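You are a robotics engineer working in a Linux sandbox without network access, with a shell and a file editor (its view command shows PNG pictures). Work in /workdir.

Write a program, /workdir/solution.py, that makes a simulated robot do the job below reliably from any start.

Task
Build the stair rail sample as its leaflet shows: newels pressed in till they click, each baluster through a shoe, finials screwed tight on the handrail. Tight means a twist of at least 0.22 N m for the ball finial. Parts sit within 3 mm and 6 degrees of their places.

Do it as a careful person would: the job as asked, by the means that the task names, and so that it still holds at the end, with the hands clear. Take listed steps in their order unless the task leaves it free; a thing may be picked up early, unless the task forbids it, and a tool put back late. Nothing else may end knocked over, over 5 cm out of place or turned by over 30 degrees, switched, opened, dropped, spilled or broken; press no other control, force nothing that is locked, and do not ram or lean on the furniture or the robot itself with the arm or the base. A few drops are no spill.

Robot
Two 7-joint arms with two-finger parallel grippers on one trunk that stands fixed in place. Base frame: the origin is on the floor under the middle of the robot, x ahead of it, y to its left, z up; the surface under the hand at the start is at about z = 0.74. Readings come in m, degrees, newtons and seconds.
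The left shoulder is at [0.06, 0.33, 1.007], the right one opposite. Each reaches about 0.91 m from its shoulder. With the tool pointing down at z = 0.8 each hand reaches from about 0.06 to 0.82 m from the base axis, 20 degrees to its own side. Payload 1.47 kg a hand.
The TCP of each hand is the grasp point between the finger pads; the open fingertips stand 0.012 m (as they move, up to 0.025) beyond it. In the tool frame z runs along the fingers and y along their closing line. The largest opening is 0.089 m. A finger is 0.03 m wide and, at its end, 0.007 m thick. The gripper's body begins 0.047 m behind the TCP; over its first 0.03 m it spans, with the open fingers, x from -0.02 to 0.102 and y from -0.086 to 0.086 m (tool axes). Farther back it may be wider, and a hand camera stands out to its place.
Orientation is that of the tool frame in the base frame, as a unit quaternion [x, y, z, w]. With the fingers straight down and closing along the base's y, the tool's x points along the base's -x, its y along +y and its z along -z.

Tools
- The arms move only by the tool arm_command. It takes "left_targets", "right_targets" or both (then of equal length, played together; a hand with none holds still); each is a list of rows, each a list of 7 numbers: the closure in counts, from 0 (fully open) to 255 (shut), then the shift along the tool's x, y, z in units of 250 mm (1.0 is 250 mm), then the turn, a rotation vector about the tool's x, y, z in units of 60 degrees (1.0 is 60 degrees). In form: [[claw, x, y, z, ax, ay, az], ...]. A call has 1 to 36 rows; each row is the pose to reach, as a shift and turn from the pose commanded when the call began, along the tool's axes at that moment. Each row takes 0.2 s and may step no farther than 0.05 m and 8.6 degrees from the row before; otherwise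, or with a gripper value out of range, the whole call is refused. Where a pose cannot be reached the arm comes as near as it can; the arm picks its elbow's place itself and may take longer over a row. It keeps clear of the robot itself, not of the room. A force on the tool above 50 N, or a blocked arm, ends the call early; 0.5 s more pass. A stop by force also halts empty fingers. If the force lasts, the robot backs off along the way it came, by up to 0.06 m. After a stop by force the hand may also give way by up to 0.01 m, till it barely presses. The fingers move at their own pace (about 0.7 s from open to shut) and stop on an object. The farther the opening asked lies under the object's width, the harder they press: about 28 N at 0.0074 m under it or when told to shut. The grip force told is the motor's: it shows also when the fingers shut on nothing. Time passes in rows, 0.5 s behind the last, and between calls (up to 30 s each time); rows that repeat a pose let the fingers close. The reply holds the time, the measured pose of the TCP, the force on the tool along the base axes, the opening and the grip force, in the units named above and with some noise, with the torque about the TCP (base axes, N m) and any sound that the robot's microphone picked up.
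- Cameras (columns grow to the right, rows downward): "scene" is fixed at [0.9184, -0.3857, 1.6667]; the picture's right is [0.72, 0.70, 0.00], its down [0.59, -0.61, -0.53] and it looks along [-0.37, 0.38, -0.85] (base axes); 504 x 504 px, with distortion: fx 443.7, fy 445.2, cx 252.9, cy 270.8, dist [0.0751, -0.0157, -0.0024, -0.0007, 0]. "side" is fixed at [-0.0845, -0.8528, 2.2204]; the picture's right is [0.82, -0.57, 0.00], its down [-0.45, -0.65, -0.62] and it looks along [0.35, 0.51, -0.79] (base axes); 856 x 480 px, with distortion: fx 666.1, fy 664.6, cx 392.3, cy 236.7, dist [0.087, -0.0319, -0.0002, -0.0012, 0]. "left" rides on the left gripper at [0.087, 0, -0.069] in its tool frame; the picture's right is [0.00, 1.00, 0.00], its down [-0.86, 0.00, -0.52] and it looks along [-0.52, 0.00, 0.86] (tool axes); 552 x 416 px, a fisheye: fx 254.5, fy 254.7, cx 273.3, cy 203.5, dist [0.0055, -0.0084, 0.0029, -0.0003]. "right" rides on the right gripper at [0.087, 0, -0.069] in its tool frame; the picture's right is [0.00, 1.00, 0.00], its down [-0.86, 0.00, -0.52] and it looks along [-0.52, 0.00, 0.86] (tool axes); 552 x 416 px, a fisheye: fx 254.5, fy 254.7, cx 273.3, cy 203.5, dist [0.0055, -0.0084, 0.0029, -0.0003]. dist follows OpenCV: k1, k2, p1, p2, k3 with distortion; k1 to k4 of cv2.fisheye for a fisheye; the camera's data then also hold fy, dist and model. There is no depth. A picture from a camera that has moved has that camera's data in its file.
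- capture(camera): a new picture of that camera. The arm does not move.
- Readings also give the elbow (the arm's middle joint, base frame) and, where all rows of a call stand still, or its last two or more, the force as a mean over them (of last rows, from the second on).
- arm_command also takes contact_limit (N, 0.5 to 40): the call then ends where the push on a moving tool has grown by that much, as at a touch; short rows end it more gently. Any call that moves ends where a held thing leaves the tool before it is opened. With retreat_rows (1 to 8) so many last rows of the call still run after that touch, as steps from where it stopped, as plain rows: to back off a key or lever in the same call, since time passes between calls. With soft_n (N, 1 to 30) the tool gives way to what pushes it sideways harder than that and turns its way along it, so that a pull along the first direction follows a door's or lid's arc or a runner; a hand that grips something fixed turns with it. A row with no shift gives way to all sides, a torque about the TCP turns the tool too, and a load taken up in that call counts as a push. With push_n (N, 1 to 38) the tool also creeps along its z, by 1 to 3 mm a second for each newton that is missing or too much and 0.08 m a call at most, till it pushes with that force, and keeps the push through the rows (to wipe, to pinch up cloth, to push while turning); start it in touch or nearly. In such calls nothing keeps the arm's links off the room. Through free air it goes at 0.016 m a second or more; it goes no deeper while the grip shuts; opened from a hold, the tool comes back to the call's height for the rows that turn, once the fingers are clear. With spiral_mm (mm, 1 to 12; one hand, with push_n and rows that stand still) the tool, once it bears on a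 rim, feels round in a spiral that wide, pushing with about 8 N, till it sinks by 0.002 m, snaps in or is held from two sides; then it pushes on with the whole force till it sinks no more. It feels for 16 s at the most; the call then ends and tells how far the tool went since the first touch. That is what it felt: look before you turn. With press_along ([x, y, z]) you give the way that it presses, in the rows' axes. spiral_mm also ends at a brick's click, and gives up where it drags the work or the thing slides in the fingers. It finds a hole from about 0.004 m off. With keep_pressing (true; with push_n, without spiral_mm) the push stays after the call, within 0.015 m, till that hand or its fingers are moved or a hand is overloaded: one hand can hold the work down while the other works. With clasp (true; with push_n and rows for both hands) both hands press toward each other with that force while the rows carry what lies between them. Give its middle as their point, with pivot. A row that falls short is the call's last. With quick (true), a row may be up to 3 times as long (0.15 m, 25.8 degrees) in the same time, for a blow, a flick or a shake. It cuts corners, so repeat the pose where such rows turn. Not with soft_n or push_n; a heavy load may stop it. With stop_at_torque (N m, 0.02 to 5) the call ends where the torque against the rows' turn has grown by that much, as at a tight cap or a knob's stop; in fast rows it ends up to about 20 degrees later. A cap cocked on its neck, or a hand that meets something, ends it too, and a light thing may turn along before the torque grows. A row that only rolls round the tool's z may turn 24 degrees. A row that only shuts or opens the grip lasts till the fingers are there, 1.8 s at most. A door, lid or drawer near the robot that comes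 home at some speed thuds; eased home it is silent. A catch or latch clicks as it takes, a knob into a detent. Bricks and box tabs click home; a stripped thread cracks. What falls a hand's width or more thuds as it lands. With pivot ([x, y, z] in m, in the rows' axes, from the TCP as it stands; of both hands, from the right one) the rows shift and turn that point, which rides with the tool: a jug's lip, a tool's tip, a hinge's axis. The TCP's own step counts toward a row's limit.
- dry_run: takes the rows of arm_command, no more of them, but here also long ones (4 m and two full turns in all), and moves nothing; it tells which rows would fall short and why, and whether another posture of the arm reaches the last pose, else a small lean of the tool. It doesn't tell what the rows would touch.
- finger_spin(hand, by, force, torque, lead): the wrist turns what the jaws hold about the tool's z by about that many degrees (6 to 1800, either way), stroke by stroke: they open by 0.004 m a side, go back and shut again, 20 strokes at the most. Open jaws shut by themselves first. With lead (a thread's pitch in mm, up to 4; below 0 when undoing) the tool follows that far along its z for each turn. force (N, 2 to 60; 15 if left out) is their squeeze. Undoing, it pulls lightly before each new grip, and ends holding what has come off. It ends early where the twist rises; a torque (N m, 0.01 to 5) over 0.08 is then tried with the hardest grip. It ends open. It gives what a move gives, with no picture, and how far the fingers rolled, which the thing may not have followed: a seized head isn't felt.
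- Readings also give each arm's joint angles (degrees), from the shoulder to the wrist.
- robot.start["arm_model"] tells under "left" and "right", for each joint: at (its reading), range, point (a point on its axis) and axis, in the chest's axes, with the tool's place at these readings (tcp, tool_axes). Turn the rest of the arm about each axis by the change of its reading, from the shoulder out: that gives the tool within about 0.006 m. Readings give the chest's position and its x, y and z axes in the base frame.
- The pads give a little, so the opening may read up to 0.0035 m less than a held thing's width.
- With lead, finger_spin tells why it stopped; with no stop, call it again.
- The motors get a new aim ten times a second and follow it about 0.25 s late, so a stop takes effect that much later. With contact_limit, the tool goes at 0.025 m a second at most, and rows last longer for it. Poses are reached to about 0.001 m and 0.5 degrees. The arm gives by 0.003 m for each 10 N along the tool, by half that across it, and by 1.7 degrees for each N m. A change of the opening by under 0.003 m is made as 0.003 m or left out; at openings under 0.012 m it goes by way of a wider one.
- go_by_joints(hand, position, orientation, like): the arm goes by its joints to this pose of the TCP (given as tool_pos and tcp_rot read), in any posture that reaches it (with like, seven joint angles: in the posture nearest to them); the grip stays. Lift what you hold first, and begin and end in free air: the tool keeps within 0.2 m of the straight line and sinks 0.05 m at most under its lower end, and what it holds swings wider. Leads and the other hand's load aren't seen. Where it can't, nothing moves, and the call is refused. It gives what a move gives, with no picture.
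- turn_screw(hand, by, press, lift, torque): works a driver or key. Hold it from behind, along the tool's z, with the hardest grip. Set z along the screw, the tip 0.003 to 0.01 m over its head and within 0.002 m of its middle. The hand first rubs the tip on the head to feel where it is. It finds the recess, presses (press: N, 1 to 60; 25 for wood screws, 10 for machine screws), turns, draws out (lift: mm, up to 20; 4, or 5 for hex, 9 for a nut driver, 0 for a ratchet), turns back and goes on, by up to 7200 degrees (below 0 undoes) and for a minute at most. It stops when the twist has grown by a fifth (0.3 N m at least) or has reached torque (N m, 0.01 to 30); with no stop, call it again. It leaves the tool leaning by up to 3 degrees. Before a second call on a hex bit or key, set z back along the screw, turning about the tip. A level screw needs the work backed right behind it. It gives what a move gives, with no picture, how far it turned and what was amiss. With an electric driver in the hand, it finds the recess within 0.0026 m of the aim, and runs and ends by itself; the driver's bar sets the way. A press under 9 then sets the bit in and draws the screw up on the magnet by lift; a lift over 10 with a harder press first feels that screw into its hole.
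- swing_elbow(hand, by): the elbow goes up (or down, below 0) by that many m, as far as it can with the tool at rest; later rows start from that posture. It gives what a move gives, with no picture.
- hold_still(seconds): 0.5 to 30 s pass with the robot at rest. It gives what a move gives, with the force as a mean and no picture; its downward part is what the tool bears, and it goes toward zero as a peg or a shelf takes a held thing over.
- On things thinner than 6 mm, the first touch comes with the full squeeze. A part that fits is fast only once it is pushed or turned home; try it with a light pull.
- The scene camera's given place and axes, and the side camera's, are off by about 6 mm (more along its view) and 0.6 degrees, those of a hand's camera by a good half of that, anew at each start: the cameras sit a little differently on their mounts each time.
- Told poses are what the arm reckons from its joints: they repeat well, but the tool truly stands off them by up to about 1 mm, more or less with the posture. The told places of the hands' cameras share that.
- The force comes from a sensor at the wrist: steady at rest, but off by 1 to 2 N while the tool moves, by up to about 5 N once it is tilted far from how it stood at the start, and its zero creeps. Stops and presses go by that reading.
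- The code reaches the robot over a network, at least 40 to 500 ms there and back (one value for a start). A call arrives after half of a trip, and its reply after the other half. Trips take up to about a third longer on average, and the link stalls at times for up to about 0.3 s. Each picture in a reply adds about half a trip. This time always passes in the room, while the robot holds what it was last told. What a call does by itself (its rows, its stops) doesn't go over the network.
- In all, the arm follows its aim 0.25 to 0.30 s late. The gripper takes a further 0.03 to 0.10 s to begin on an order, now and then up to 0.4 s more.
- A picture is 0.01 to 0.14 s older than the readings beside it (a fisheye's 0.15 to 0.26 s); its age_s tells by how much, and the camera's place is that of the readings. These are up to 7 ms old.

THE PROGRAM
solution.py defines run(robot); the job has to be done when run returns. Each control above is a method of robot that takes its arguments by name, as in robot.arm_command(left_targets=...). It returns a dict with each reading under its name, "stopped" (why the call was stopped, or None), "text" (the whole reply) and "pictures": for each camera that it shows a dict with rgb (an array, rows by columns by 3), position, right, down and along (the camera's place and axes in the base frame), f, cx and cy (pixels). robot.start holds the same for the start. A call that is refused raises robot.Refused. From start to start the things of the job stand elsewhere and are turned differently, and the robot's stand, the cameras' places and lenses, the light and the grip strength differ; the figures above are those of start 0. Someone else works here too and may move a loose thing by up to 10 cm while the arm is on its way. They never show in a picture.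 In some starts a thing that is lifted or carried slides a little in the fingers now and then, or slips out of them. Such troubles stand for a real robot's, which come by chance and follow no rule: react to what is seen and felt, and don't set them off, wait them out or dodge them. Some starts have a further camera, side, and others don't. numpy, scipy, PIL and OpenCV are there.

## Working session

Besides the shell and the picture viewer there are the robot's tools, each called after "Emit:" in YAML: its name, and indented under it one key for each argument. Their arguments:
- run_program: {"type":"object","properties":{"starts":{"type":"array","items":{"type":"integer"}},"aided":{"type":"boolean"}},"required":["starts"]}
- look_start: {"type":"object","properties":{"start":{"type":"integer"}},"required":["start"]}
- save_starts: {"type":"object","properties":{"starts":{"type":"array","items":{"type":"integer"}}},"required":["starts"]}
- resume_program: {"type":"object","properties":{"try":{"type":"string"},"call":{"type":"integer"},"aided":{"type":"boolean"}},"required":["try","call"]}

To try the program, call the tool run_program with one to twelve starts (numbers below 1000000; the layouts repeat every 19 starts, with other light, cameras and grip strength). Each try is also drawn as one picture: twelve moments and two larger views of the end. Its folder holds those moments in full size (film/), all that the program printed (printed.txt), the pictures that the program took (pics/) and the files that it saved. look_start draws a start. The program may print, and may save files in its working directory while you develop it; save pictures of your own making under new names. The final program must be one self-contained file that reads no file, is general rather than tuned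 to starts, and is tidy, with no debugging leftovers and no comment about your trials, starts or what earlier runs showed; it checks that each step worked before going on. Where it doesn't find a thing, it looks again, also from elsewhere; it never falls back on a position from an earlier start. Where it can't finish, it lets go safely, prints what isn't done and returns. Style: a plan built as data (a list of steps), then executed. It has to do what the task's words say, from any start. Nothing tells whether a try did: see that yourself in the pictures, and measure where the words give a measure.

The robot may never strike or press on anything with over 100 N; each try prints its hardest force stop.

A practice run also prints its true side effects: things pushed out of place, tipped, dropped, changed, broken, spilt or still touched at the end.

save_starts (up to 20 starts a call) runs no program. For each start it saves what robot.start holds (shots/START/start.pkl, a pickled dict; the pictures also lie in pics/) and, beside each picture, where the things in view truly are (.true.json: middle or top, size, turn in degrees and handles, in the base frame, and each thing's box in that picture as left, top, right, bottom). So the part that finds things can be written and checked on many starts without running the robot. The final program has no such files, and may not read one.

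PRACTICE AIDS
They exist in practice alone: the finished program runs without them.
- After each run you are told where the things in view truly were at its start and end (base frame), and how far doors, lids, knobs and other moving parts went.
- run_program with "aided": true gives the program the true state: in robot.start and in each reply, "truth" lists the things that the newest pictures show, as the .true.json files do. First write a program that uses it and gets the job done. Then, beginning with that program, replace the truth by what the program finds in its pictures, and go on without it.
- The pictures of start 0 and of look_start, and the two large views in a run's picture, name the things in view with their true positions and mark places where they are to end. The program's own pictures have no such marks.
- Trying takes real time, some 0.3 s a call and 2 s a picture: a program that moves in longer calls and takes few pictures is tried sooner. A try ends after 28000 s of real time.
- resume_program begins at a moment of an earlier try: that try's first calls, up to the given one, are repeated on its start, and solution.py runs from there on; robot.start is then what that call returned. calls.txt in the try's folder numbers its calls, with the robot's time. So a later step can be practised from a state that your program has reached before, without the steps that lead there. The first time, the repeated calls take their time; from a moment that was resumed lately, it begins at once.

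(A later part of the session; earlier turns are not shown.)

```bash
cd /workdir; cat src/40_chain.py src/45_arm.py src/50_plan.py
```

```text
# ---------------------------------------------------------------- kinematics

class Chain:
    """One arm's joints. All methods work on many postures (rows of radians) at once."""
    EASY = np.radians([[-165, 165], [-100, 105], [-150, 150], [36, 147], [-150, 150], [-82, 150], [-163, 163]])
    LINKS = np.array([[0.065, 0.065, 0.19], [0.08, 0.08, 0.08], [0.055, 0.055, 0.17], [0.062, 0.08, 0.062],
                      [0.047, 0.047, 0.07]])

    def __init__(self, model, chest):
        self.at, self.limits = np.radians(model["at"]), np.radians(model["range"])
        self.points, self.axes = np.array(model["point"]) + chest, unit(model["axis"])
        self.tool = frame(squared(model["tool_axes"]).T, np.array(model["tcp"]) + chest)
        self.skews = np.array([np.cross(np.eye(3), axis) for axis in self.axes])
        self.shoulder = self.points[0]

    def forward(self, joints):
        """The tool's poses, and a point on and the direction of each joint's axis."""
        angles = np.atleast_2d(joints) - self.at
        turned_by, moved_by = np.tile(np.eye(3), (len(angles), 1, 1)), np.zeros((len(angles), 3))
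        points, axes = [], []
        for point, axis, skew, angle in zip(self.points, self.axes, self.skews, angles.T[..., None, None]):
            points.append(turned_by @ point + moved_by)
            axes.append(turned_by @ axis)
            turned_by = turned_by @ (np.eye(3) + np.sin(angle) * skew + (1 - np.cos(angle)) * (skew @ skew))
            moved_by = points[-1] - turned_by @ point
        poses = np.tile(np.eye(4), (len(angles), 1, 1))
        poses[:, :3, :3], poses[:, :3, 3] = turned_by, moved_by
        return poses @ self.tool, np.stack(points, 1), np.stack(axes, 1)

    def solve(self, poses, seeds, steps=12, upright=0.0, limits=None):
        """Postures near the seeds for the poses, and which arrive. upright draws the elbow up on the way."""
        joints, limits = np.array(np.atleast_2d(seeds), float), self.limits if limits is None else limits
        for step in range(steps + 1):
            tools, points, axes = self.forward(joints)
            twist = Rotation.from_matrix(poses[..., :3, :3] @ tools[:, :3, :3].transpose(0, 2, 1)).as_rotvec()
            error = np.c_[poses[..., :3, 3] - tools[:, :3, 3], 0.25 * twist]
            size = np.linalg.norm(error, axis=1, keepdims=True)
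            if step == steps or (size.max() < 1e-4 and not upright):
                return joints, size[:, 0] < 0.001
            rates = np.concatenate([np.cross(axes, tools[:, None, :3, 3] - points), 0.25 * axes], 2)
            inverted = rates @ np.linalg.inv(rates.transpose(0, 2, 1) @ rates + 1e-4 * np.eye(6))
            wish = -joints * [0, 0, 1, 0, 0.05, 0, 0] * (upright if step < steps - 5 else 0)
            error = error * np.minimum(1, 0.12 / (size + 1e-9)) - np.einsum("nj,nji->ni", wish, rates)
            joints = np.clip(joints + wish + np.einsum("nji,ni->nj", inverted, error), limits[:, 0], limits[:, 1])

    def postures(self, poses):
        """The easiest posture for each pose and its strain (infinite where there is none)."""
        wrists = poses[:, :3, 3] - 0.247 * poses[:, :3, 2] - self.shoulder
        seeds = np.tile([[0, 0.1, 0, 1.6, twist, bend, 0] for twist, bend in ((0, 1.2), (0, -0.8), (1.4, 1), (-1.4, 1))],
                        (len(poses), 1, 1))
        seeds[..., 0] = np.arctan2(wrists[:, 1:2], wrists[:, :1]) * self.axes[0, 2]
        seeds, targets = seeds.reshape(-1, 7), np.repeat(poses, 4, 0)
        roll = self.forward(seeds)[0][:, :3, :3].transpose(0, 2, 1) @ targets[:, :3, :3]
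        seeds[:, 6] = -np.arctan2(roll[:, 1, 0] - roll[:, 0, 1], roll[:, 0, 0] + roll[:, 1, 1])
        joints, arrived = self.solve(targets, seeds, 24, 0.5, np.r_[self.EASY[:6], [[-9, 9]]])
        joints[:, 6] = (joints[:, 6] + np.pi) % (2 * np.pi) - np.pi
        strain = np.where(arrived, self.strain(joints), np.inf).reshape(-1, 4)
        return joints.reshape(-1, 4, 7)[np.arange(len(poses)), strain.argmin(1)], strain.min(1)

    def strain(self, joints):
        slack = np.minimum(joints - self.EASY[:, 0], self.EASY[:, 1] - joints)
        strain = np.abs(joints) @ [0, 0, 0.5, 0, 0.2, 0, 0.05] + 0.5 * np.exp(-slack / 0.15).sum(1)
        return np.where(slack.min(1) < -1e-6, np.inf, strain)

    def follow(self, start, poses):
        """The postures that the arm takes along a line of poses, or None where it would fall short."""
        joints, path = start, []
        for pose in poses:
            joints, arrived = self.solve(pose, joints, limits=self.limits * 0.985)
            if not arrived[0] or not np.radians(33) < joints[0, 3] < np.radians(152):
                return None
            path.append(joints[0])

    def links(self, joints):
        """Poses of the boxes round upper arm, elbow, forearm, wrist and flange."""
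        tools, points, axes = self.forward(joints)
        poses = np.tile(np.eye(4), (len(tools), 5, 1, 1))
        upper = axes[:, 2] * np.sign(np.sum(axes[:, 2] * (points[:, 2] - points[:, 1]), 1, keepdims=True))
        fore = axes[:, 4] * np.sign(np.sum(axes[:, 4] * (points[:, 5] - points[:, 3]), 1, keepdims=True))
        for k, (middle, y, z) in enumerate([
                (points[:, 1] + 0.14 * upper, axes[:, 3], upper), (points[:, 3], axes[:, 3], fore),
                (points[:, 5] - 0.19 * fore, axes[:, 5], fore), (points[:, 5], axes[:, 5], fore),
                (tools[:, :3, 3] - 0.235 * tools[:, :3, 2], axes[:, 5], tools[:, :3, 2])]):
            poses[:, k, :3] = np.stack([np.cross(y, z), y, z, middle], -1)
        return poses


def line(start, end, step=0.02, swing=5.0):
    """Poses on the straight way from start (left out) to end."""
    count = max(1, int(np.ceil(max(distance(start, end) / step, angle_between(start, end) / swing))))
    twist = np.r_[end[:3, 3] - start[:3, 3], Rotation.from_matrix(end[:3, :3] @ start[:3, :3].T).as_rotvec()]
    return [nudged(start, twist * k / count, start[:3, 3]) for k in range(1, count + 1)]


class Arm:
    """What the planner knows of an arm: its chain, its posture and the other arm."""

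    def __init__(self, name, start):
        self.name = name
        self.chain = Chain(start["arm_model"][name], np.array(start["chest position"]))
        self.joints, self.opening = np.radians(start[name + "_joint angles"]), start[name + "_grip_width"]

    def boxes(self):
        tool = self.chain.forward(self.joints)[0][0]
        return joined([(self.chain.links(self.joints)[0], Chain.LINKS), placed(tool, box_table(gripper_rows(0.089)))])

    def link_gap(self, joints, room):
        return gaps(self.chain.links(joints)[:, 2:], Chain.LINKS[2:], room).min()

    def clearance(self, joints, opening, room, load=None):
        """The least gap between the room and the arm, its hand and its load (boxes in the tool frame)."""
        poses, halves = joined([box_table(gripper_rows(opening)), *([load] if load else [])])
        tools = self.chain.forward(joints)[0]
        return min(gaps(tools[:, None] @ poses, halves, room).min(), self.link_gap(joints, room))

    def sweep(self, joints, poses, opening, room):
        """The postures along a short way close to things, or None if it is not clear."""
        fingers, body = hand_gaps(np.array(poses), opening, room)
        if fingers.min() < 0.001 or body.min() < 0.0035:
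            return None
        path = self.chain.follow(joints, poses)
        return path if path is not None and self.link_gap(np.r_[path, [joints]], room) > 0.008 else None

    def between(self, first, last, step=0.012):
        """Postures on the straight way in joint space, so close that no point of the hand steps further."""
        count = int(np.abs(last - first) @ [0.7, 0.7, 0.4, 0.6, 0.3, 0.35, 0.2] / step / 1.5) + 2
        return np.linspace(first, last, count)

    def route(self, start, goal, opening, room, load=None, margin=0.02):
        """Postures that lead from start to goal clear of the room, as corners of a path, or None."""
        ends = np.array([start, goal])
        tools = self.chain.forward(ends)[0]
        rng = np.random.default_rng(0)
        stops, seeds = [], []
        for k, rise in itertools.product((0, 1), (0.04, 0.09, 0.16, 0.24, 0.32)):
            inward = unit((self.chain.shoulder - tools[k, :3, 3]) * [1, 1, 0])
            stops += [shift(*inward * pull + [0, 0, rise]) @ tools[k] for pull in (0, 0.04 + rise / 2)]
            seeds += [ends[k]] * 2
        for share in rng.random(40):
            seeds.append(ends[0] + share * (ends[1] - ends[0]))
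            stops.append(shift(*rng.normal((-0.05, 0, 0.15), 0.09)) @ self.chain.forward(seeds[-1])[0][0])
        nodes, arrived = self.chain.solve(np.array(stops), seeds, 20, limits=self.chain.limits * 0.96)
        nodes = np.array([*ends, *(node for node in nodes[arrived & (nodes[:, 3] < Chain.EASY[3, 1])]
                                   if self.clearance(node[None], opening, room, load) > margin)])
        places = self.chain.forward(nodes)[0][:, :3, 3]
        lengths = 0.05 + np.linalg.norm(places[:, None] - places, axis=2) \
            + 0.15 * np.linalg.norm(nodes[:, None] - nodes, axis=2)
        tight = [min(margin, self.clearance(end[None], opening, room, load) - 0.001) for end in ends]
        checked = set()
        for _ in range(250):
            total, before = dijkstra(lengths, indices=0, return_predecessors=True)
            if np.isinf(total[1]):
                break
            path = [1]
            while path[0]:
                path.insert(0, before[path[0]])
            for a, b in zip(path, path[1:]):
                if (a, b) not in checked:
                    if not self._clear(nodes[a], nodes[b], [tight[n] if n < 2 else margin for n in (a, b)],
                                       margin, opening, room, load):
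                        lengths[a, b] = lengths[b, a] = np.inf
                        break
                    checked.add((a, b))
            else:
                return nodes[path]
        return None

    def _clear(self, first, last, tight, margin, opening, room, load):
        """Whether a leg keeps the margin; near its ends, what the ends themselves keep is enough."""
        joints = self.between(first, last)
        places = self.chain.forward(joints)[0][:, :3, 3]
        needs = np.min([least + 0.15 * np.linalg.norm(places - end, axis=1)
                        for least, end in zip(tight, places[[0, -1]])] + [np.full(len(places), margin)], 0)
        poses, halves = joined([box_table(gripper_rows(opening)), *([load] if load else [])])
        found = np.c_[gaps(self.chain.forward(joints)[0][:, None] @ poses, halves, room, margin),
                      gaps(self.chain.links(joints)[:, 2:], Chain.LINKS[2:], room, margin)]
        return bool((found.min(1) >= needs - 1e-9).all())


# ---------------------------------------------------------------- planning grasps and paths

FURNITURE = box_table([(200, 1600, -900, 900, 600, TABLE / MM), (-120, 180, -480, 480, 600, 765),
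                       (-100, 30, -50, 50, 600, 1700), (1060, 1600, -900, 900, 600, 1000),
                       (0, 1600, 860, 1000, 600, 1700), (0, 1600, -1000, -860, 600, 1700)])
COLUMNS = box_table([(-10, 130, y - 70, y + 70, 740, 1080) for y in (-330, 330)])


class Handling:
    """How a shape is gripped (across its y, on patches x0, x1, z0, z1 in mm) and how it goes into its seat.

    heart is where the pads had best be and need the least area they cover. entry is the length of the way
    into the seat, hover the height over that for a last look, and slide what it goes by its own weight.
    It is lowered till it is pushed back with touch newtons; with less than home to go, it has found its way in.
    ends are the places along a long part that need a look of their own.
    """

    def __init__(self, shape, width, patches, heart, need, entry, home, hover=15, slide=0, touch=6, ends=(),
                 leans=range(-180, 180, 5)):
        self.shape, self.width, self.entry, self.slide = shape, width * MM, entry * MM, slide * MM
        self.hover, self.home, self.touch, self.ends = (entry + hover) * MM, home * MM, touch, ends
        self.sides = np.array(shape.alike()[::max(1, shape.turns // 12)])
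        self.groups = [self._group(lean, patch, heart, need) for lean in leans for patch in patches]

    def _group(self, lean, patch, heart, need):
        """The grasps on one patch at one lean with their costs, the best first."""
        (x0, x1, z0, z1), tip = patch, finger_tip(self.width) / MM
        spots = np.stack(np.meshgrid(np.linspace(x0, x1, 15), 0, np.linspace(z0, z1, 15)), -1).reshape(-1, 3)
        centred = tool_pose(np.clip([heart[0], 0, heart[1]], spots.min(0), spots.max(0)), 0, lean)
        offsets = np.stack(np.meshgrid([-16, -8, 0, 8, 16], 0, np.arange(-tip - 8, 15, 1.5)), -1).reshape(-1, 3)
        x, _, z = np.moveaxis(carry(inverse(centred), spots) - offsets[:, None], -1, 0)
        touched = (np.abs(x) < 14) & (z < tip - 1) & (z > tip - 36)
        area = touched.mean(1) * (x1 - x0) * (z1 - z0) + 1e-9
        off = np.linalg.norm((touched @ spots)[:, ::2] / (touched.sum(1)[:, None] + 1e-9) - heart, axis=1)
        costs = 1.5 * need / area + off / 60 + np.abs(offsets[:, 0]) / 40 + np.abs(offsets[:, 2] + 5) / 100
        order = np.argsort(costs)
        order = order[area[order] > need]
        grasps = np.tile(centred, (len(order), 1, 1))
        grasps[:, :3, 3] = carry(centred, offsets[order]) * MM
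        return grasps, costs[order]


UPRIGHT = range(-60, 61, 5)
ON_NEWEL = dict(width=42, heart=(0, 158), need=330, entry=22, home=10)
ON_BALUSTER = dict(width=12.7, patches=[(-6, 6, 152, 182), (-6, 6, 40, 78)], heart=(0, 168), need=150, entry=62,
                   home=12, hover=60)
ON_SKIRT = dict(width=59, patches=[(-29, 29, 0, 17.5)], heart=(0, 9), need=70, entry=211, home=10,
                hover=12, slide=20)
HANDLING = {handling.shape: handling for handling in [
    Handling(SHOE_RAIL, 46, [(-14, 14, 0, 16)], (0, 8), 150, entry=15, home=6, touch=4, leans=UPRIGHT),
    Handling(HANDRAIL, 50, [(-14, 14, 9, 33)], (0, 20), 330, entry=53, home=3, touch=3, ends=NEWEL_HOLES, leans=UPRIGHT),
    Handling(SHOE, 32, [(-16, 16, 0, 9.5)], (0, 5), 28, entry=0, home=10, hover=25),
    Handling(TWISTED, **ON_BALUSTER), Handling(KNUCKLE, **ON_BALUSTER),
    Handling(WHITE_NEWEL, patches=[(-21, 21, 135, 178), (-21, 21, 85, 125), (-21, 21, 25, 62)], **ON_NEWEL),
    Handling(OAK_NEWEL, patches=[(-21, 21, 148, 178), (-21, 21, 25, 62)], **ON_NEWEL),
    Handling(WHITE_SKIRT, **ON_SKIRT), Handling(OAK_SKIRT, **ON_SKIRT),
    Handling(FINIAL, 35, [(-4, 4, 30.4, 38.4)], (0, 34.4), 55, entry=13, home=11.5, hover=35, touch=4)]}


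RETREATS = [(0.07, 0), (0.05, 0.04), (0.02, 0.06), (0.045, 0), (0.1, 0), (0.07, 0.07), (0.13, 0), (0.02, 0.11)]


def room_of(parts, *more):
    return joined([FURNITURE, COLUMNS, *more, *(placed(part.pose, part.shape.boxes) for part in parts)])


def hand_gaps(tools, opening, room, far=0.02):
    """The least gap of the fingers and of the rest of the hand to the room, for each tool pose."""
    poses, halves = box_table(gripper_rows(opening))
    found = gaps(tools[:, None] @ poses, halves, room, far)
    return found[:, :4].min(1), found[:, 4:].min(1)


def near(room, point, radius):
    local = np.einsum("ri,rij->rj", point - room[0][:, :3, 3], room[0][:, :3, :3])
    keep = np.linalg.norm(np.maximum(np.abs(local) - room[1], 0), axis=1) < radius
    return room[0][keep], room[1][keep]


def lean_of(tools):
    """Radians by which tools lean away from pointing straight down."""
    return np.arccos(np.clip(-tools[..., 2, 2], -1, 1))


class Site:
    """A pose of a part where it is taken or left; rise is its straight way up from there, by default till it is free.

    The ways to hold it are keyed (side, group). most_lean (degrees) limits how the hand may stand.
    """

    def __init__(self, shape, pose, others, rise=None, most_lean=91):
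        self.handling, self.pose = HANDLING[shape], pose
        self.around, self.room = room_of(others), room_of([*others, Part("", shape, pose)])
        self.rise = rise or 0.02 + next(z for z in np.arange(0.005, 1, 0.005)
                                        if gaps(*placed(shift(z=z) @ pose, shape.boxes), self.around).min() > 0.0015)
        self.close = near(self.room, carry(pose, shape.middle), 0.35)
        groups = [g for g, (grasps, _) in enumerate(self.handling.groups) if len(grasps)]
        firsts = (pose @ self.handling.sides)[:, None] @ np.array([self.handling.groups[g][0][0] for g in groups])
        usable = (lean_of(firsts) < np.radians(most_lean)) & (np.abs(firsts[..., 2, 1]) < 0.2)
        self.keys, self.firsts = [(side, groups[k]) for side, k in np.argwhere(usable)], firsts[usable]
        self._reach, self._crowding = {}, {}

    def reach(self, arm):
        """{key: (posture, cost)} of the ways to hold it that the arm reaches."""
        if arm not in self._reach:
            postures, strains = arm.chain.postures(self.firsts) if self.keys else ([], np.zeros(0))
            costs = strains + 0.35 * lean_of(self.firsts) ** 2
            self._reach[arm] = {key: found for key, found in zip(self.keys, zip(postures, costs)) if found[1] < np.inf}
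        return self._reach[arm]

    def tools(self, key):
        return self.pose @ self.handling.sides[key[0]] @ self.handling.groups[key[1]][0]

    def crowding(self, key):
        """For each grasp of a key: what its lack of room costs, and the opening with which to come and go."""
        if key not in self._crowding:
            tools, width = self.tools(key), self.handling.width
            costs, openings = np.full(len(tools), np.inf), np.zeros(len(tools))
            shut = hand_gaps(tools, width, near(self.around, tools[0, :3, 3], 0.12), 0.004)[0]
            for play, penalty in ((0.005, 0), (0.0025, 0.7)):
                tried = np.flatnonzero(np.isinf(costs) & (shut > 0.0014))
                fingers, body = hand_gaps(tools[tried], width + 2 * play, self.close)
                fingers = np.minimum(fingers, shut[tried])
                cost = penalty + 2 * np.exp(-np.maximum(body, 0) / 0.005) + np.exp(-np.maximum(fingers, 0) / 0.001)
                costs[tried] = np.where((fingers > 0.0014) & (body > 0.004), cost, np.inf)
                openings[tried] = width + 2 * play
            self._crowding[key] = costs, openings
        return self._crowding[key]

    def visit(self, arm, key, grasp):
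        """The ways of the empty and of the laden hand at a grasp, or None where they are not clear."""
        tool, opening = self.tools(key)[grasp], self.crowding(key)[1][grasp]
        joints, arrived = arm.chain.solve(tool, self.reach(arm)[key][0], limits=Chain.EASY)
        lifted = line(tool, shift(z=self.rise) @ tool)
        laden = arm.sweep(joints[0], lifted, self.handling.width, self.around) if arrived[0] else None
        for back, up in [] if laden is None else RETREATS:
            outside = shift(z=up) @ tool @ shift(z=-back)
            empty = arm.sweep(joints[0], line(tool, outside, 0.01), opening, self.room)
            if empty is not None and all(arm.clearance(empty[-1:], wide, self.room) > 0.007
                                         for wide in (opening, 0.012, 0.04, 0.07)):
                return Visit(self.pose, tool, opening, Stop(outside, empty[-1]), Stop(lifted[-1], laden[-1]))
        return None


Stop = namedtuple("Stop", "tool joints")
Visit = namedtuple("Visit", "pose tool opening outside raised")
Move = namedtuple("Move", "arm take leave cost")


def best_move(arms, here, there, below=np.inf):
    """The cheapest move of one hand between two sites, or None; leave.pose is the part's pose at its end."""
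    handling, ranked, best, blocked = here.handling, [], None, set()
    for arm in arms:
        ends = {}
        for key, found in there.reach(arm).items() if here.reach(arm) else []:
            ends.setdefault(key[1], []).append((key, *found))
        for key, (first, cost) in here.reach(arm).items():
            ranked += [(cost + more + 0.1 * np.abs(first - last).max(), arm, key, end)
                       for end, last, more in ends.get(key[1], [])]
    ranked.sort(key=lambda item: item[0] + handling.groups[item[2][1]][1][0])
    for cost, arm, key, end in ranked:
        own = handling.groups[key[1]][1]
        if cost + own[0] > below - 0.15:
            break
        if (here, arm, key) in blocked or (there, arm, end) in blocked or np.isinf(here.crowding(key)[0]).all():
            continue
        costs = cost + own + here.crowding(key)[0] + there.crowding(end)[0]
        grasp = costs.argmin()
        if costs[grasp] < below:
            take = here.visit(arm, key, grasp)
            leave = take and there.visit(arm, end, grasp)
            load = leave and placed(inverse(take.tool) @ here.pose, handling.shape.boxes)
            if leave and arm.route(take.raised.joints, leave.raised.joints, handling.width, here.around, load) is not None:
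                pose = there.pose @ handling.sides[end[0]] @ inverse(handling.sides[key[0]])
                best, below = Move(arm, take, leave._replace(pose=pose), costs[grasp]), costs[grasp]
            else:
                blocked.add((there, arm, end) if take and not leave else (here, arm, key))
    return best
```

```bash
cd /workdir; cat src/60_hand.py src/70_work.py
```

```text
# ---------------------------------------------------------------- moving the hands

class Trouble(Exception):
    """Something did not go as planned; a fresh look and another try may mend it."""
    part = None


class Lost(Trouble):
    """A part is not where it was believed to be."""

    def __init__(self, part, how="is not where it was"):
        super().__init__(f"the {part.name} {how}")
        self.part = part


WIDEST = 0.0889
CAMERA = shift(0.08665, 0, -0.0693) @ turn("z", 90) @ turn("x", -31.13)


class Hand(Arm):
    """An arm at work: sends its moves, keeps its readings and takes its pictures.

    tool is the measured pose and aim the commanded one, both as its camera reckons them. way_out lists
    the poses through which the hand can leave a tight place.
    """

    def __init__(self, robot, name):
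        super().__init__(name, robot.start)
        self.robot, self.side = robot, 1 if name == "left" else -1
        self.mount, self.colour, self.offset = np.eye(4), None, np.zeros(3)
        self.claw, self.held, self.grip, self.way_out = 0, None, None, []
        self.note(robot.start)

    def note(self, reply, way=None):
        """Takes in a reply; way is the (start, end) of the commanded move, where the aim is known to follow it."""
        def reading(key):
            return reply[f"{self.name}_{key}"]
        self.tool = frame(Rotation.from_quat(reading("tcp_rot")).as_matrix(), reading("tool_pos") + self.offset)
        self.joints, self.opening = np.radians(reading("joint angles")), reading("grip_width")
        self.force, self.torque = np.array(reading("force")), np.array(reading("wrist_torque"))
        self.stopped, self.text = reply.get("stopped"), reply.get("text", "")
        if way is None:
            self.aim = self.tool
        else:
            self.aim = min(line(*way, 0.0002), key=lambda pose: distance(pose, self.tool)) if self.stopped else way[1]
        if self.held:
            part, self.held.pose = self.held, self.tool @ self.grip
            if self.opening < HANDLING[part.shape].width - 0.006:
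                self.held = None
                raise Lost(part, "slipped out of the fingers")

    def play(self, poses, **options):
        """Runs through the poses, a row each, and tells whether it came to the end."""
        for first in range(0, len(poses), 36):
            some = np.array(poses[first:first + 36])
            steps = inverse(self.aim) @ some
            rows = np.c_[np.full(len(steps), self.claw), steps[:, :3, 3] / 0.25,
                         Rotation.from_matrix(steps[:, :3, :3]).as_rotvec(degrees=True) / 60]
            self.note(self.robot.arm_command(**{self.name + "_targets": rows.tolist()}, **options), (self.aim, some[-1]))
            if self.stopped:
                return False
        return True

    def move(self, pose, step=0.015, **options):
        return self.play(line(self.aim, pose, step), **options)

    def open_to(self, opening):
        claw = int(np.clip(round(255 * (1 - opening / WIDEST)), 0, 255))
        if claw != self.claw:
            self.claw = claw
            self.play([self.aim])

    def wait(self, seconds=0.5):
        self.note(self.robot.hold_still(seconds=seconds), (self.aim, self.aim))

    def back_out(self):
        while self.way_out:
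            self.move(self.way_out.pop(0), 0.01)

    def go(self, tool, joints):
        """One leg in joint space, halved where it bows far out; where it is refused, the same way in rows."""
        way = np.linspace(self.joints, joints, 11)
        tools = self.chain.forward(way)[0]
        places = tools[:, :3, 3]
        if np.linalg.norm(places - np.linspace(*places[[0, -1]], 11), axis=1).max() > 0.16 \
                or places[:, 2].min() < places[[0, -1], 2].min() - 0.035:
            self.go(tools[5], way[5])
            return self.go(tool, joints)
        try:
            reply = self.robot.go_by_joints(
                hand=self.name, position=(tool[:3, 3] - self.offset).tolist(),
                orientation=Rotation.from_matrix(tool[:3, :3]).as_quat().tolist(), like=np.degrees(joints).tolist())
            self.note(reply, None if reply["stopped"] else (tool, tool))
        except self.robot.Refused:
            self.play([*self.chain.forward(self.between(self.joints, joints, 0.025))[0][1:-1], tool])
        if self.stopped or distance(self.tool, tool) > 0.008:
            self.aim = self.tool
            raise Trouble(f"the {self.name} hand did not get through: {self.stopped}")

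    def travel(self, stop, room):
        load = self.held and placed(self.grip, self.held.shape.boxes)
        corners = self.route(self.joints, stop.joints, self.opening, room, load)
        if corners is None:
            raise Trouble(f"no clear way for the {self.name} hand")
        for joints in corners[1:-1]:
            self.go(self.chain.forward(joints)[0][0], joints)
        self.go(*stop)

    def look(self):
        self.wait()
        picture = self.robot.capture(camera=self.name)["pictures"][self.name]
        seen = told_pose(picture) @ inverse(CAMERA)
        change = seen[:3, 3] - self.tool[:3, 3]
        self.offset, self.aim, self.tool = self.offset + change, shift(*change) @ self.aim, seen
        if self.held:
            self.held.pose = self.tool @ self.grip
        return View(picture, self.tool, self.opening, self.mount, self.colour)

# ---------------------------------------------------------------- the work

SURVEY = [(0.60, 0.36, 20), (0.66, 0.28, 90), (0.45, 0.30, 90), (0.58, 0.10, 180),
          (0.62, 0.42, 180), (0.66, 0.35, 270), (0.55, 0.12, 270), (0.45, 0.42, 270)]
PECKS = [radius * MM * np.array([np.cos(t), np.sin(t)])
         for radius, count in ((0.9, 6), (1.9, 10)) for t in np.arange(count) * 2 * np.pi / count]


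class Workshop:
    """The two hands and what they know of the things on the table."""

    def __init__(self, robot):
        self.hands = [Hand(robot, name) for name in HANDS]
        self.parts, self.ground, self.rng = [], None, np.random.default_rng(0)

    @property
    def base(self):
        return self.named("base")[0]

    def named(self, name):
        return [part for part in self.parts if part.name == name]

    def without(self, *parts):
        return [part for part in self.parts if part not in parts]

    def other(self, hand):
        return self.hands[hand is self.hands[0]]

    # ------------------------------------------------------------ getting about

    def room_for(self, hand):
        return room_of(self.without(hand.held), self.other(hand).boxes())

    def stop_at(self, hand, tool, margin=0.012):
        """The tool pose with a posture for it, or None where it is out of reach or too close to something."""
        joints, strain = hand.chain.postures(tool[None])
        if np.isfinite(strain[0]) and hand.clearance(joints, hand.opening, self.room_for(hand)) > margin:
            return Stop(tool, joints[0])
        return None

    def travel(self, hand, stop):
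        hand.travel(stop, self.room_for(hand))

    def park(self, hand):
        tool = tool_pose((0.30, 0.5 * hand.side, 1.1), 180)
        if distance(hand.tool, tool) > 0.02:
            self.travel(hand, self.stop_at(hand, tool, -1))

    # ------------------------------------------------------------ looking

    def look_round(self, hand):
        """Views of the hand's half of the table; the first ones also calibrate its camera."""
        self.park(self.other(hand))
        views = []
        for x, y, yaw in SURVEY:
            stop = self.stop_at(hand, tool_pose((x, y * hand.side, 1.04), yaw * hand.side), 0.02)
            if stop:
                self.travel(hand, stop)
                hand.open_to(WIDEST)
                views.append(hand.look())
        if hand.colour is None:
            hand.colour = np.median([view.table_colour() for view in views], 0)
            for view in views:
                view.balance(hand.colour)
            hand.mount, _ = calibrate(views)
        return views

    def survey(self):
        """Finds all things anew."""
        views = [view for hand in self.hands for view in self.look_round(hand)]
        find_kit(views, self.parts)

    def mark_ground(self):
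        corners = [carry(part.pose, part.shape.corners)[:, :2] for part in self.without(*self.named("leaflet"))]
        self.ground = cv2.convexHull(np.concatenate(corners).astype(np.float32))

    def search_for(self, lost):
        """Looks round till the things that are not where they were believed to be have been found again."""
        self.parts = self.without(lost)
        views = []
        for hand in sorted(self.hands, key=lambda hand: -hand.side * (lost.middle[1] if lost else 1)):
            views += self.look_round(hand)
            self.parts = [part for part in self.parts if part.seat is not None or self.is_there(part, views)]
            find_kit(views, self.parts, fallen=True)
            if len(self.parts) == KIT_SIZE:
                break

    def is_there(self, part, views):
        views = clearest(views, part.middle, 6)
        pose, share = self.refit(part, views, on_table(1.5, 1), search=False)
        return share > 0.25 or support(part.shape, pose, views, self.without(part))[1] < 60

    def refit(self, part, views, free, pivot=None, search=True):
        """The part's pose as the views show it, and how well they bear it out."""
        others = self.without(part)
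        pose = fit(part.shape, part.pose, views, free, others, pivot, search)
        return pose, support(part.shape, pose, views, others)[0]

    def locate(self, part, views, free, least=0.25, search=True):
        """Corrects the pose of a part that should be in the views; what is built on it moves along."""
        pose, share = self.refit(part, views, free, search=search)
        if share < least:
            raise Lost(part)
        part.pose = pose
        if part.seat is not None:
            part.seat = inverse(self.base.pose) @ pose
        for other in self.parts if part is self.base else []:
            if other.seat is not None:
                other.pose = pose @ other.seat

    def look_along(self, hand, tool, pose, ends):
        """Views of the ends of a long thing at pose, each taken as from the tool pose over its middle."""
        views = []
        for x in ends:
            stops = (self.stop_at(hand, shift(*pose[:3, 0] * x * MM * share) @ tool) for share in (1, 0.75, 0.5))
            stop = next(filter(None, stops), None)
            if stop:
                self.travel(hand, stop)
                views.append(hand.look())
        return views

    def measure_grip(self, hand, views):
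        """Notices whether the held part has slid in the fingers."""
        part, axes, pivot = hand.held, hand.tool[:3, :3], carry(hand.tool, (0, 0, 0.01))
        close, share = self.refit(part, views, freedom((0.7, 0.3, 0.7), (0.3, 0.5, 0.3), axes), pivot, search=False)
        far, better = self.refit(part, views, freedom((4, 0.3, 4), (0.3, 5, 0.3), axes), pivot)
        if better > share + 0.1:
            part.pose = far
        elif part.shape not in (TWISTED, KNUCKLE):
            part.pose = close
        hand.grip = inverse(hand.tool) @ part.pose

    def measure_seat(self, step, seat, views):
        """Where the part has to go: the seat, shifted as the parts that receive it stand off theirs."""
        self.locate(self.base, views, on_table(2.5, 0.7))
        pose = self.base.pose @ seat
        hosts = [part for part in self.parts if part.seat is not None and part.name.endswith(step.host)
                 and abs(part.step.x - step.x) <= step.span]
        for host in hosts:
            self.locate(host, views, on_table(1, np.degrees(MM / max(host.shape.boxes[1][0, 0], 0.03))), least=0)
        if hosts:
            nominal = np.array([carry(self.base.pose, (host.step.x * MM, 0, 0)) for host in hosts])
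            found = np.array([host.pose[:3, 3] for host in hosts])
            along = found[-1] - found[0] if len(hosts) > 1 else hosts[0].pose[:3, 0]
            yaw = np.degrees(np.arctan2(*(along @ pose[:3, :3])[1::-1]))
            yaw = 0 if hosts[0].shape is SHOE else (yaw + 45) % 90 - 45
            pose = shift(*found.mean(0)[:2]) @ turn("z", yaw) @ shift(*-nominal.mean(0)[:2]) @ pose
        return pose

    # ------------------------------------------------------------ taking and leaving

    def take(self, hand, part, visit):
        handling, grasp = HANDLING[part.shape], inverse(visit.pose) @ visit.tool
        self.park(self.other(hand))
        hand.open_to(visit.opening)
        views = self.look_along(hand, visit.outside.tool, part.pose, handling.ends)
        self.travel(hand, visit.outside)
        self.locate(part, views + [hand.look()], on_table(2.5, 2.5))
        tool = part.pose @ grasp
        hand.way_out = [tool @ inverse(visit.tool) @ visit.outside.tool]
        hand.move(hand.way_out[0])
        if not hand.move(tool, 0.004, contact_limit=8):
            raise Lost(part)
        self.locate(part, [hand.look()], on_table(0.5, 0.5), least=0.15, search=False)
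        hand.open_to(0)
        if abs(hand.opening - handling.width + 0.001) > 0.003:
            hand.open_to(visit.opening)
            raise Lost(part)
        across = frame(np.c_[np.cross(tool[:3, 1], UP), tool[:3, 1], UP])
        self.locate(part, [hand.look()], freedom((0.5, 1.5, 0), (0, 0, 2), across[:3, :3]), least=0, search=False)
        hand.held, hand.grip, part.seat = part, inverse(hand.tool) @ part.pose, None
        hand.way_out = [visit.raised.tool @ inverse(visit.tool) @ tool]
        hand.back_out()

    def lower(self, hand, goal, home):
        """Lowers the tool to the goal; where the part catches, feels round for the way on."""
        handling, spot, least = HANDLING[hand.held.shape], np.zeros(2), np.inf
        while True:
            hand.move(shift(*spot, -0.004) @ goal, 0.002, contact_limit=handling.touch)
            left = hand.tool[2, 3] - goal[2, 3]
            if left < home:
                return
            if left < least - 0.003:
                least, spots = left, [spot + peck for peck in [-spot] * int(spot.any()) + PECKS]
            if not spots:
                raise Trouble(f"the {hand.held.name} does not go in")
            spot = spots.pop(0)
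            hand.play([shift(z=0.0025) @ hand.aim, shift(*spot, left + 0.0025) @ goal])

    def leave(self, hand, visit, pose, above, home):
        """Lowers the held part from above to its pose, lets go and draws back."""
        part, goal = hand.held, pose @ inverse(hand.grip)
        hand.way_out = [hand.aim]
        hand.move(shift(z=hand.aim[2, 3] - goal[2, 3]) @ goal, 0.005)
        hand.way_out = [hand.aim]
        hand.move(shift(z=above) @ goal, 0.004, contact_limit=HANDLING[part.shape].touch)
        self.lower(hand, goal, home)
        hand.way_out = [hand.aim @ inverse(visit.tool) @ visit.outside.tool]

    def let_go(self, hand, visit):
        hand.held = None
        hand.open_to(visit.opening)
        hand.back_out()

    # ------------------------------------------------------------ by way of the table

    def resting_places(self, part):
        """Poses on free ground in which the part would lie still, as they come by chance."""
        rests = [rest for kind in RESTS[part.shape] for rest in kind if rest.steady]
        room = joined(placed(other.pose, other.shape.boxes) for other in self.without(part))
        for _ in range(6000):
            pose = rests[self.rng.integers(len(rests))].at(*self.rng.uniform(*AREA.T), self.rng.uniform(0, 360))
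            corners = carry(pose, part.shape.corners[::3])
            if gaps(*placed(pose, part.shape.boxes), room).min() > 0.025 and \
                    all(cv2.pointPolygonTest(self.ground, corner[:2], True) > 0.015 for corner in corners):
                yield pose

    def relay(self, part, here, there):
        """The first of two moves that bring the part to there; failing that, a move to some handier place."""
        best, below, stopgap = None, np.inf, None
        for count, pose in enumerate(itertools.islice(self.resting_places(part), 200)):
            between = Site(part.shape, pose, self.without(part))
            first = best_move(self.hands, here, between, below - 1)
            second = first and best_move(self.hands, between, there, below - first.cost)
            if second:
                best, below = first, first.cost + second.cost
            elif first and (not stopgap or distance(pose, there.pose) < distance(stopgap.leave.pose, there.pose)):
                stopgap = first
            if best and count > 24:
                break
        return best or stopgap

    # ------------------------------------------------------------ the steps

    def choose(self, step):
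        """A part for the step with its next move, and whether that move ends at the seat."""
        options, best = [part for part in self.named(step.name) if part.seat is None], None
        if not options:
            raise Trouble(f"no {step.name} is in sight")
        handling = HANDLING[options[0].shape]
        pose = self.base.pose @ shift(step.x * MM, 0, step.z * MM + handling.slide)
        sites = [(part, Site(part.shape, part.pose, self.without(part)),
                  Site(part.shape, pose, self.without(part), handling.hover - handling.slide, step.most_lean))
                 for part in options]
        for part, here, there in sites:
            move = best_move(self.hands, here, there, best[1].cost if best else np.inf)
            best = (part, move, True) if move else best
        for part, here, there in [] if best else sites:
            move = self.relay(part, here, there)
            if move:
                return part, move, False
        if not best:
            raise Trouble(f"no way to move the {step.name}")
        return best

    def set_down(self, part, move):
        hand = move.arm
        self.take(hand, part, move.take)
        self.travel(hand, move.leave.raised)
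        self.measure_grip(hand, [hand.look()])
        self.leave(hand, move.leave, move.leave.pose, 0.008, 0.01)
        self.let_go(hand, move.leave)
        part.pose = move.leave.pose

    def build_in(self, step, part, move):
        hand, handling = move.arm, HANDLING[part.shape]
        seat = shift(z=-handling.slide) @ inverse(self.base.pose) @ move.leave.pose
        if handling.ends:
            self.park(self.other(hand))
            tool = shift(z=0.03) @ move.leave.raised.tool
            pose = self.measure_seat(step, seat, self.look_along(hand, tool, self.base.pose, handling.ends))
        self.take(hand, part, move.take)
        self.travel(hand, move.leave.raised)
        views = [hand.look()]
        self.measure_grip(hand, views)
        if not handling.ends:
            pose = self.measure_seat(step, seat, views)
        self.leave(hand, move.leave, shift(z=handling.slide) @ pose, handling.entry - handling.slide + 0.004,
                   handling.home)
        if step.finish == "screw":
            self.screw(hand)
        self.let_go(hand, move.leave)
        part.step, part.seat, part.pose = step, inverse(self.base.pose) @ pose, pose
        self.refit(part, [hand.look()], freedom((1, 1, 3), (2, 2, 2)))
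        if step.finish == "press":
            self.press(part, hand)

    def press(self, newel, last):
        """Presses a newel home with the fingertips on both sides of its stud."""
        for hand in (last, self.other(last)):
            self.park(self.other(hand))
            hand.open_to(0.014)
            tools = newel.pose @ np.array([tool_pose((0, 0, 0.27), yaw) for yaw in range(0, 360, 45)])
            joints, strains = hand.chain.postures(tools)
            if np.isfinite(strains.min()):
                break
        else:
            raise Trouble(f"the {newel.name} is out of reach")
        above = tools[strains.argmin()]
        self.travel(hand, Stop(above, joints[strains.argmin()]))
        self.locate(newel, [hand.look()], on_table(1, 1), least=0)
        hand.way_out = [shift(*newel.pose[:3, 3] + (0, 0, 0.27) - above[:3, 3]) @ above]
        on_top = shift(z=finger_tip(0.014) - 0.09) @ hand.way_out[0]
        hand.move(hand.way_out[0])
        hand.move(shift(z=0.008) @ on_top, 0.004, contact_limit=6)
        hand.move(shift(z=-0.003) @ on_top, 0.002, contact_limit=5)
        hand.move(shift(z=-0.02) @ on_top, 0.001, contact_limit=40)
        hand.back_out()
        self.refit(newel, [hand.look()], freedom((1, 1, 3), (2, 2, 2)))

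    def screw(self, hand):
        hand.held = None
        for _ in range(4):
            hand.note(hand.robot.finger_spin(hand=hand.name, by=1800, torque=0.3, lead=1.25))
            if hand.stopped:
                break

    def recover(self, trouble):
        """Gets the hands clear and finds out how things stand."""
        for hand in self.hands:
            hand.back_out()
            if hand.held:
                raise trouble
        self.search_for(trouble.part)

    def carry_out(self, step):
        for _ in range(8):
            try:
                part, move, last = self.choose(step)
                if last:
                    return self.build_in(step, part, move)
                self.set_down(part, move)
            except Trouble as trouble:
                print(f"{step.name}: {trouble}")
                self.recover(trouble)
        raise Trouble("it failed too often")


Step = namedtuple("Step", "name x z host span finish most_lean", defaults=("nothing", 0, None, 91))
PLAN = [Step("shoe rail", 0, 32),
        *[Step("shoe", x, 48, "shoe rail", 102) for x in BALUSTER_HOLES],
        *[Step(kind + " baluster", x, 8, "shoe rail", 102)
          for kind, x in zip(("twisted", "knuckle", "knuckle", "twisted"), BALUSTER_HOLES)],
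        Step("white newel", -170, 10, finish="press"), Step("oak newel", 170, 10, finish="press"),
        Step("white skirt", -170, 32, "newel"), Step("oak skirt", 170, 32, "newel"),
        Step("handrail", 0, 190, "newel", 170),
        *[Step("finial", x, 230, "newel", finish="screw", most_lean=1) for x in NEWEL_HOLES]]


def run(robot):
    shop = Workshop(robot)
    shop.survey()
    shop.mark_ground()
    for step in PLAN:
        shop.carry_out(step)
    for hand in shop.hands:
        shop.park(hand)
```

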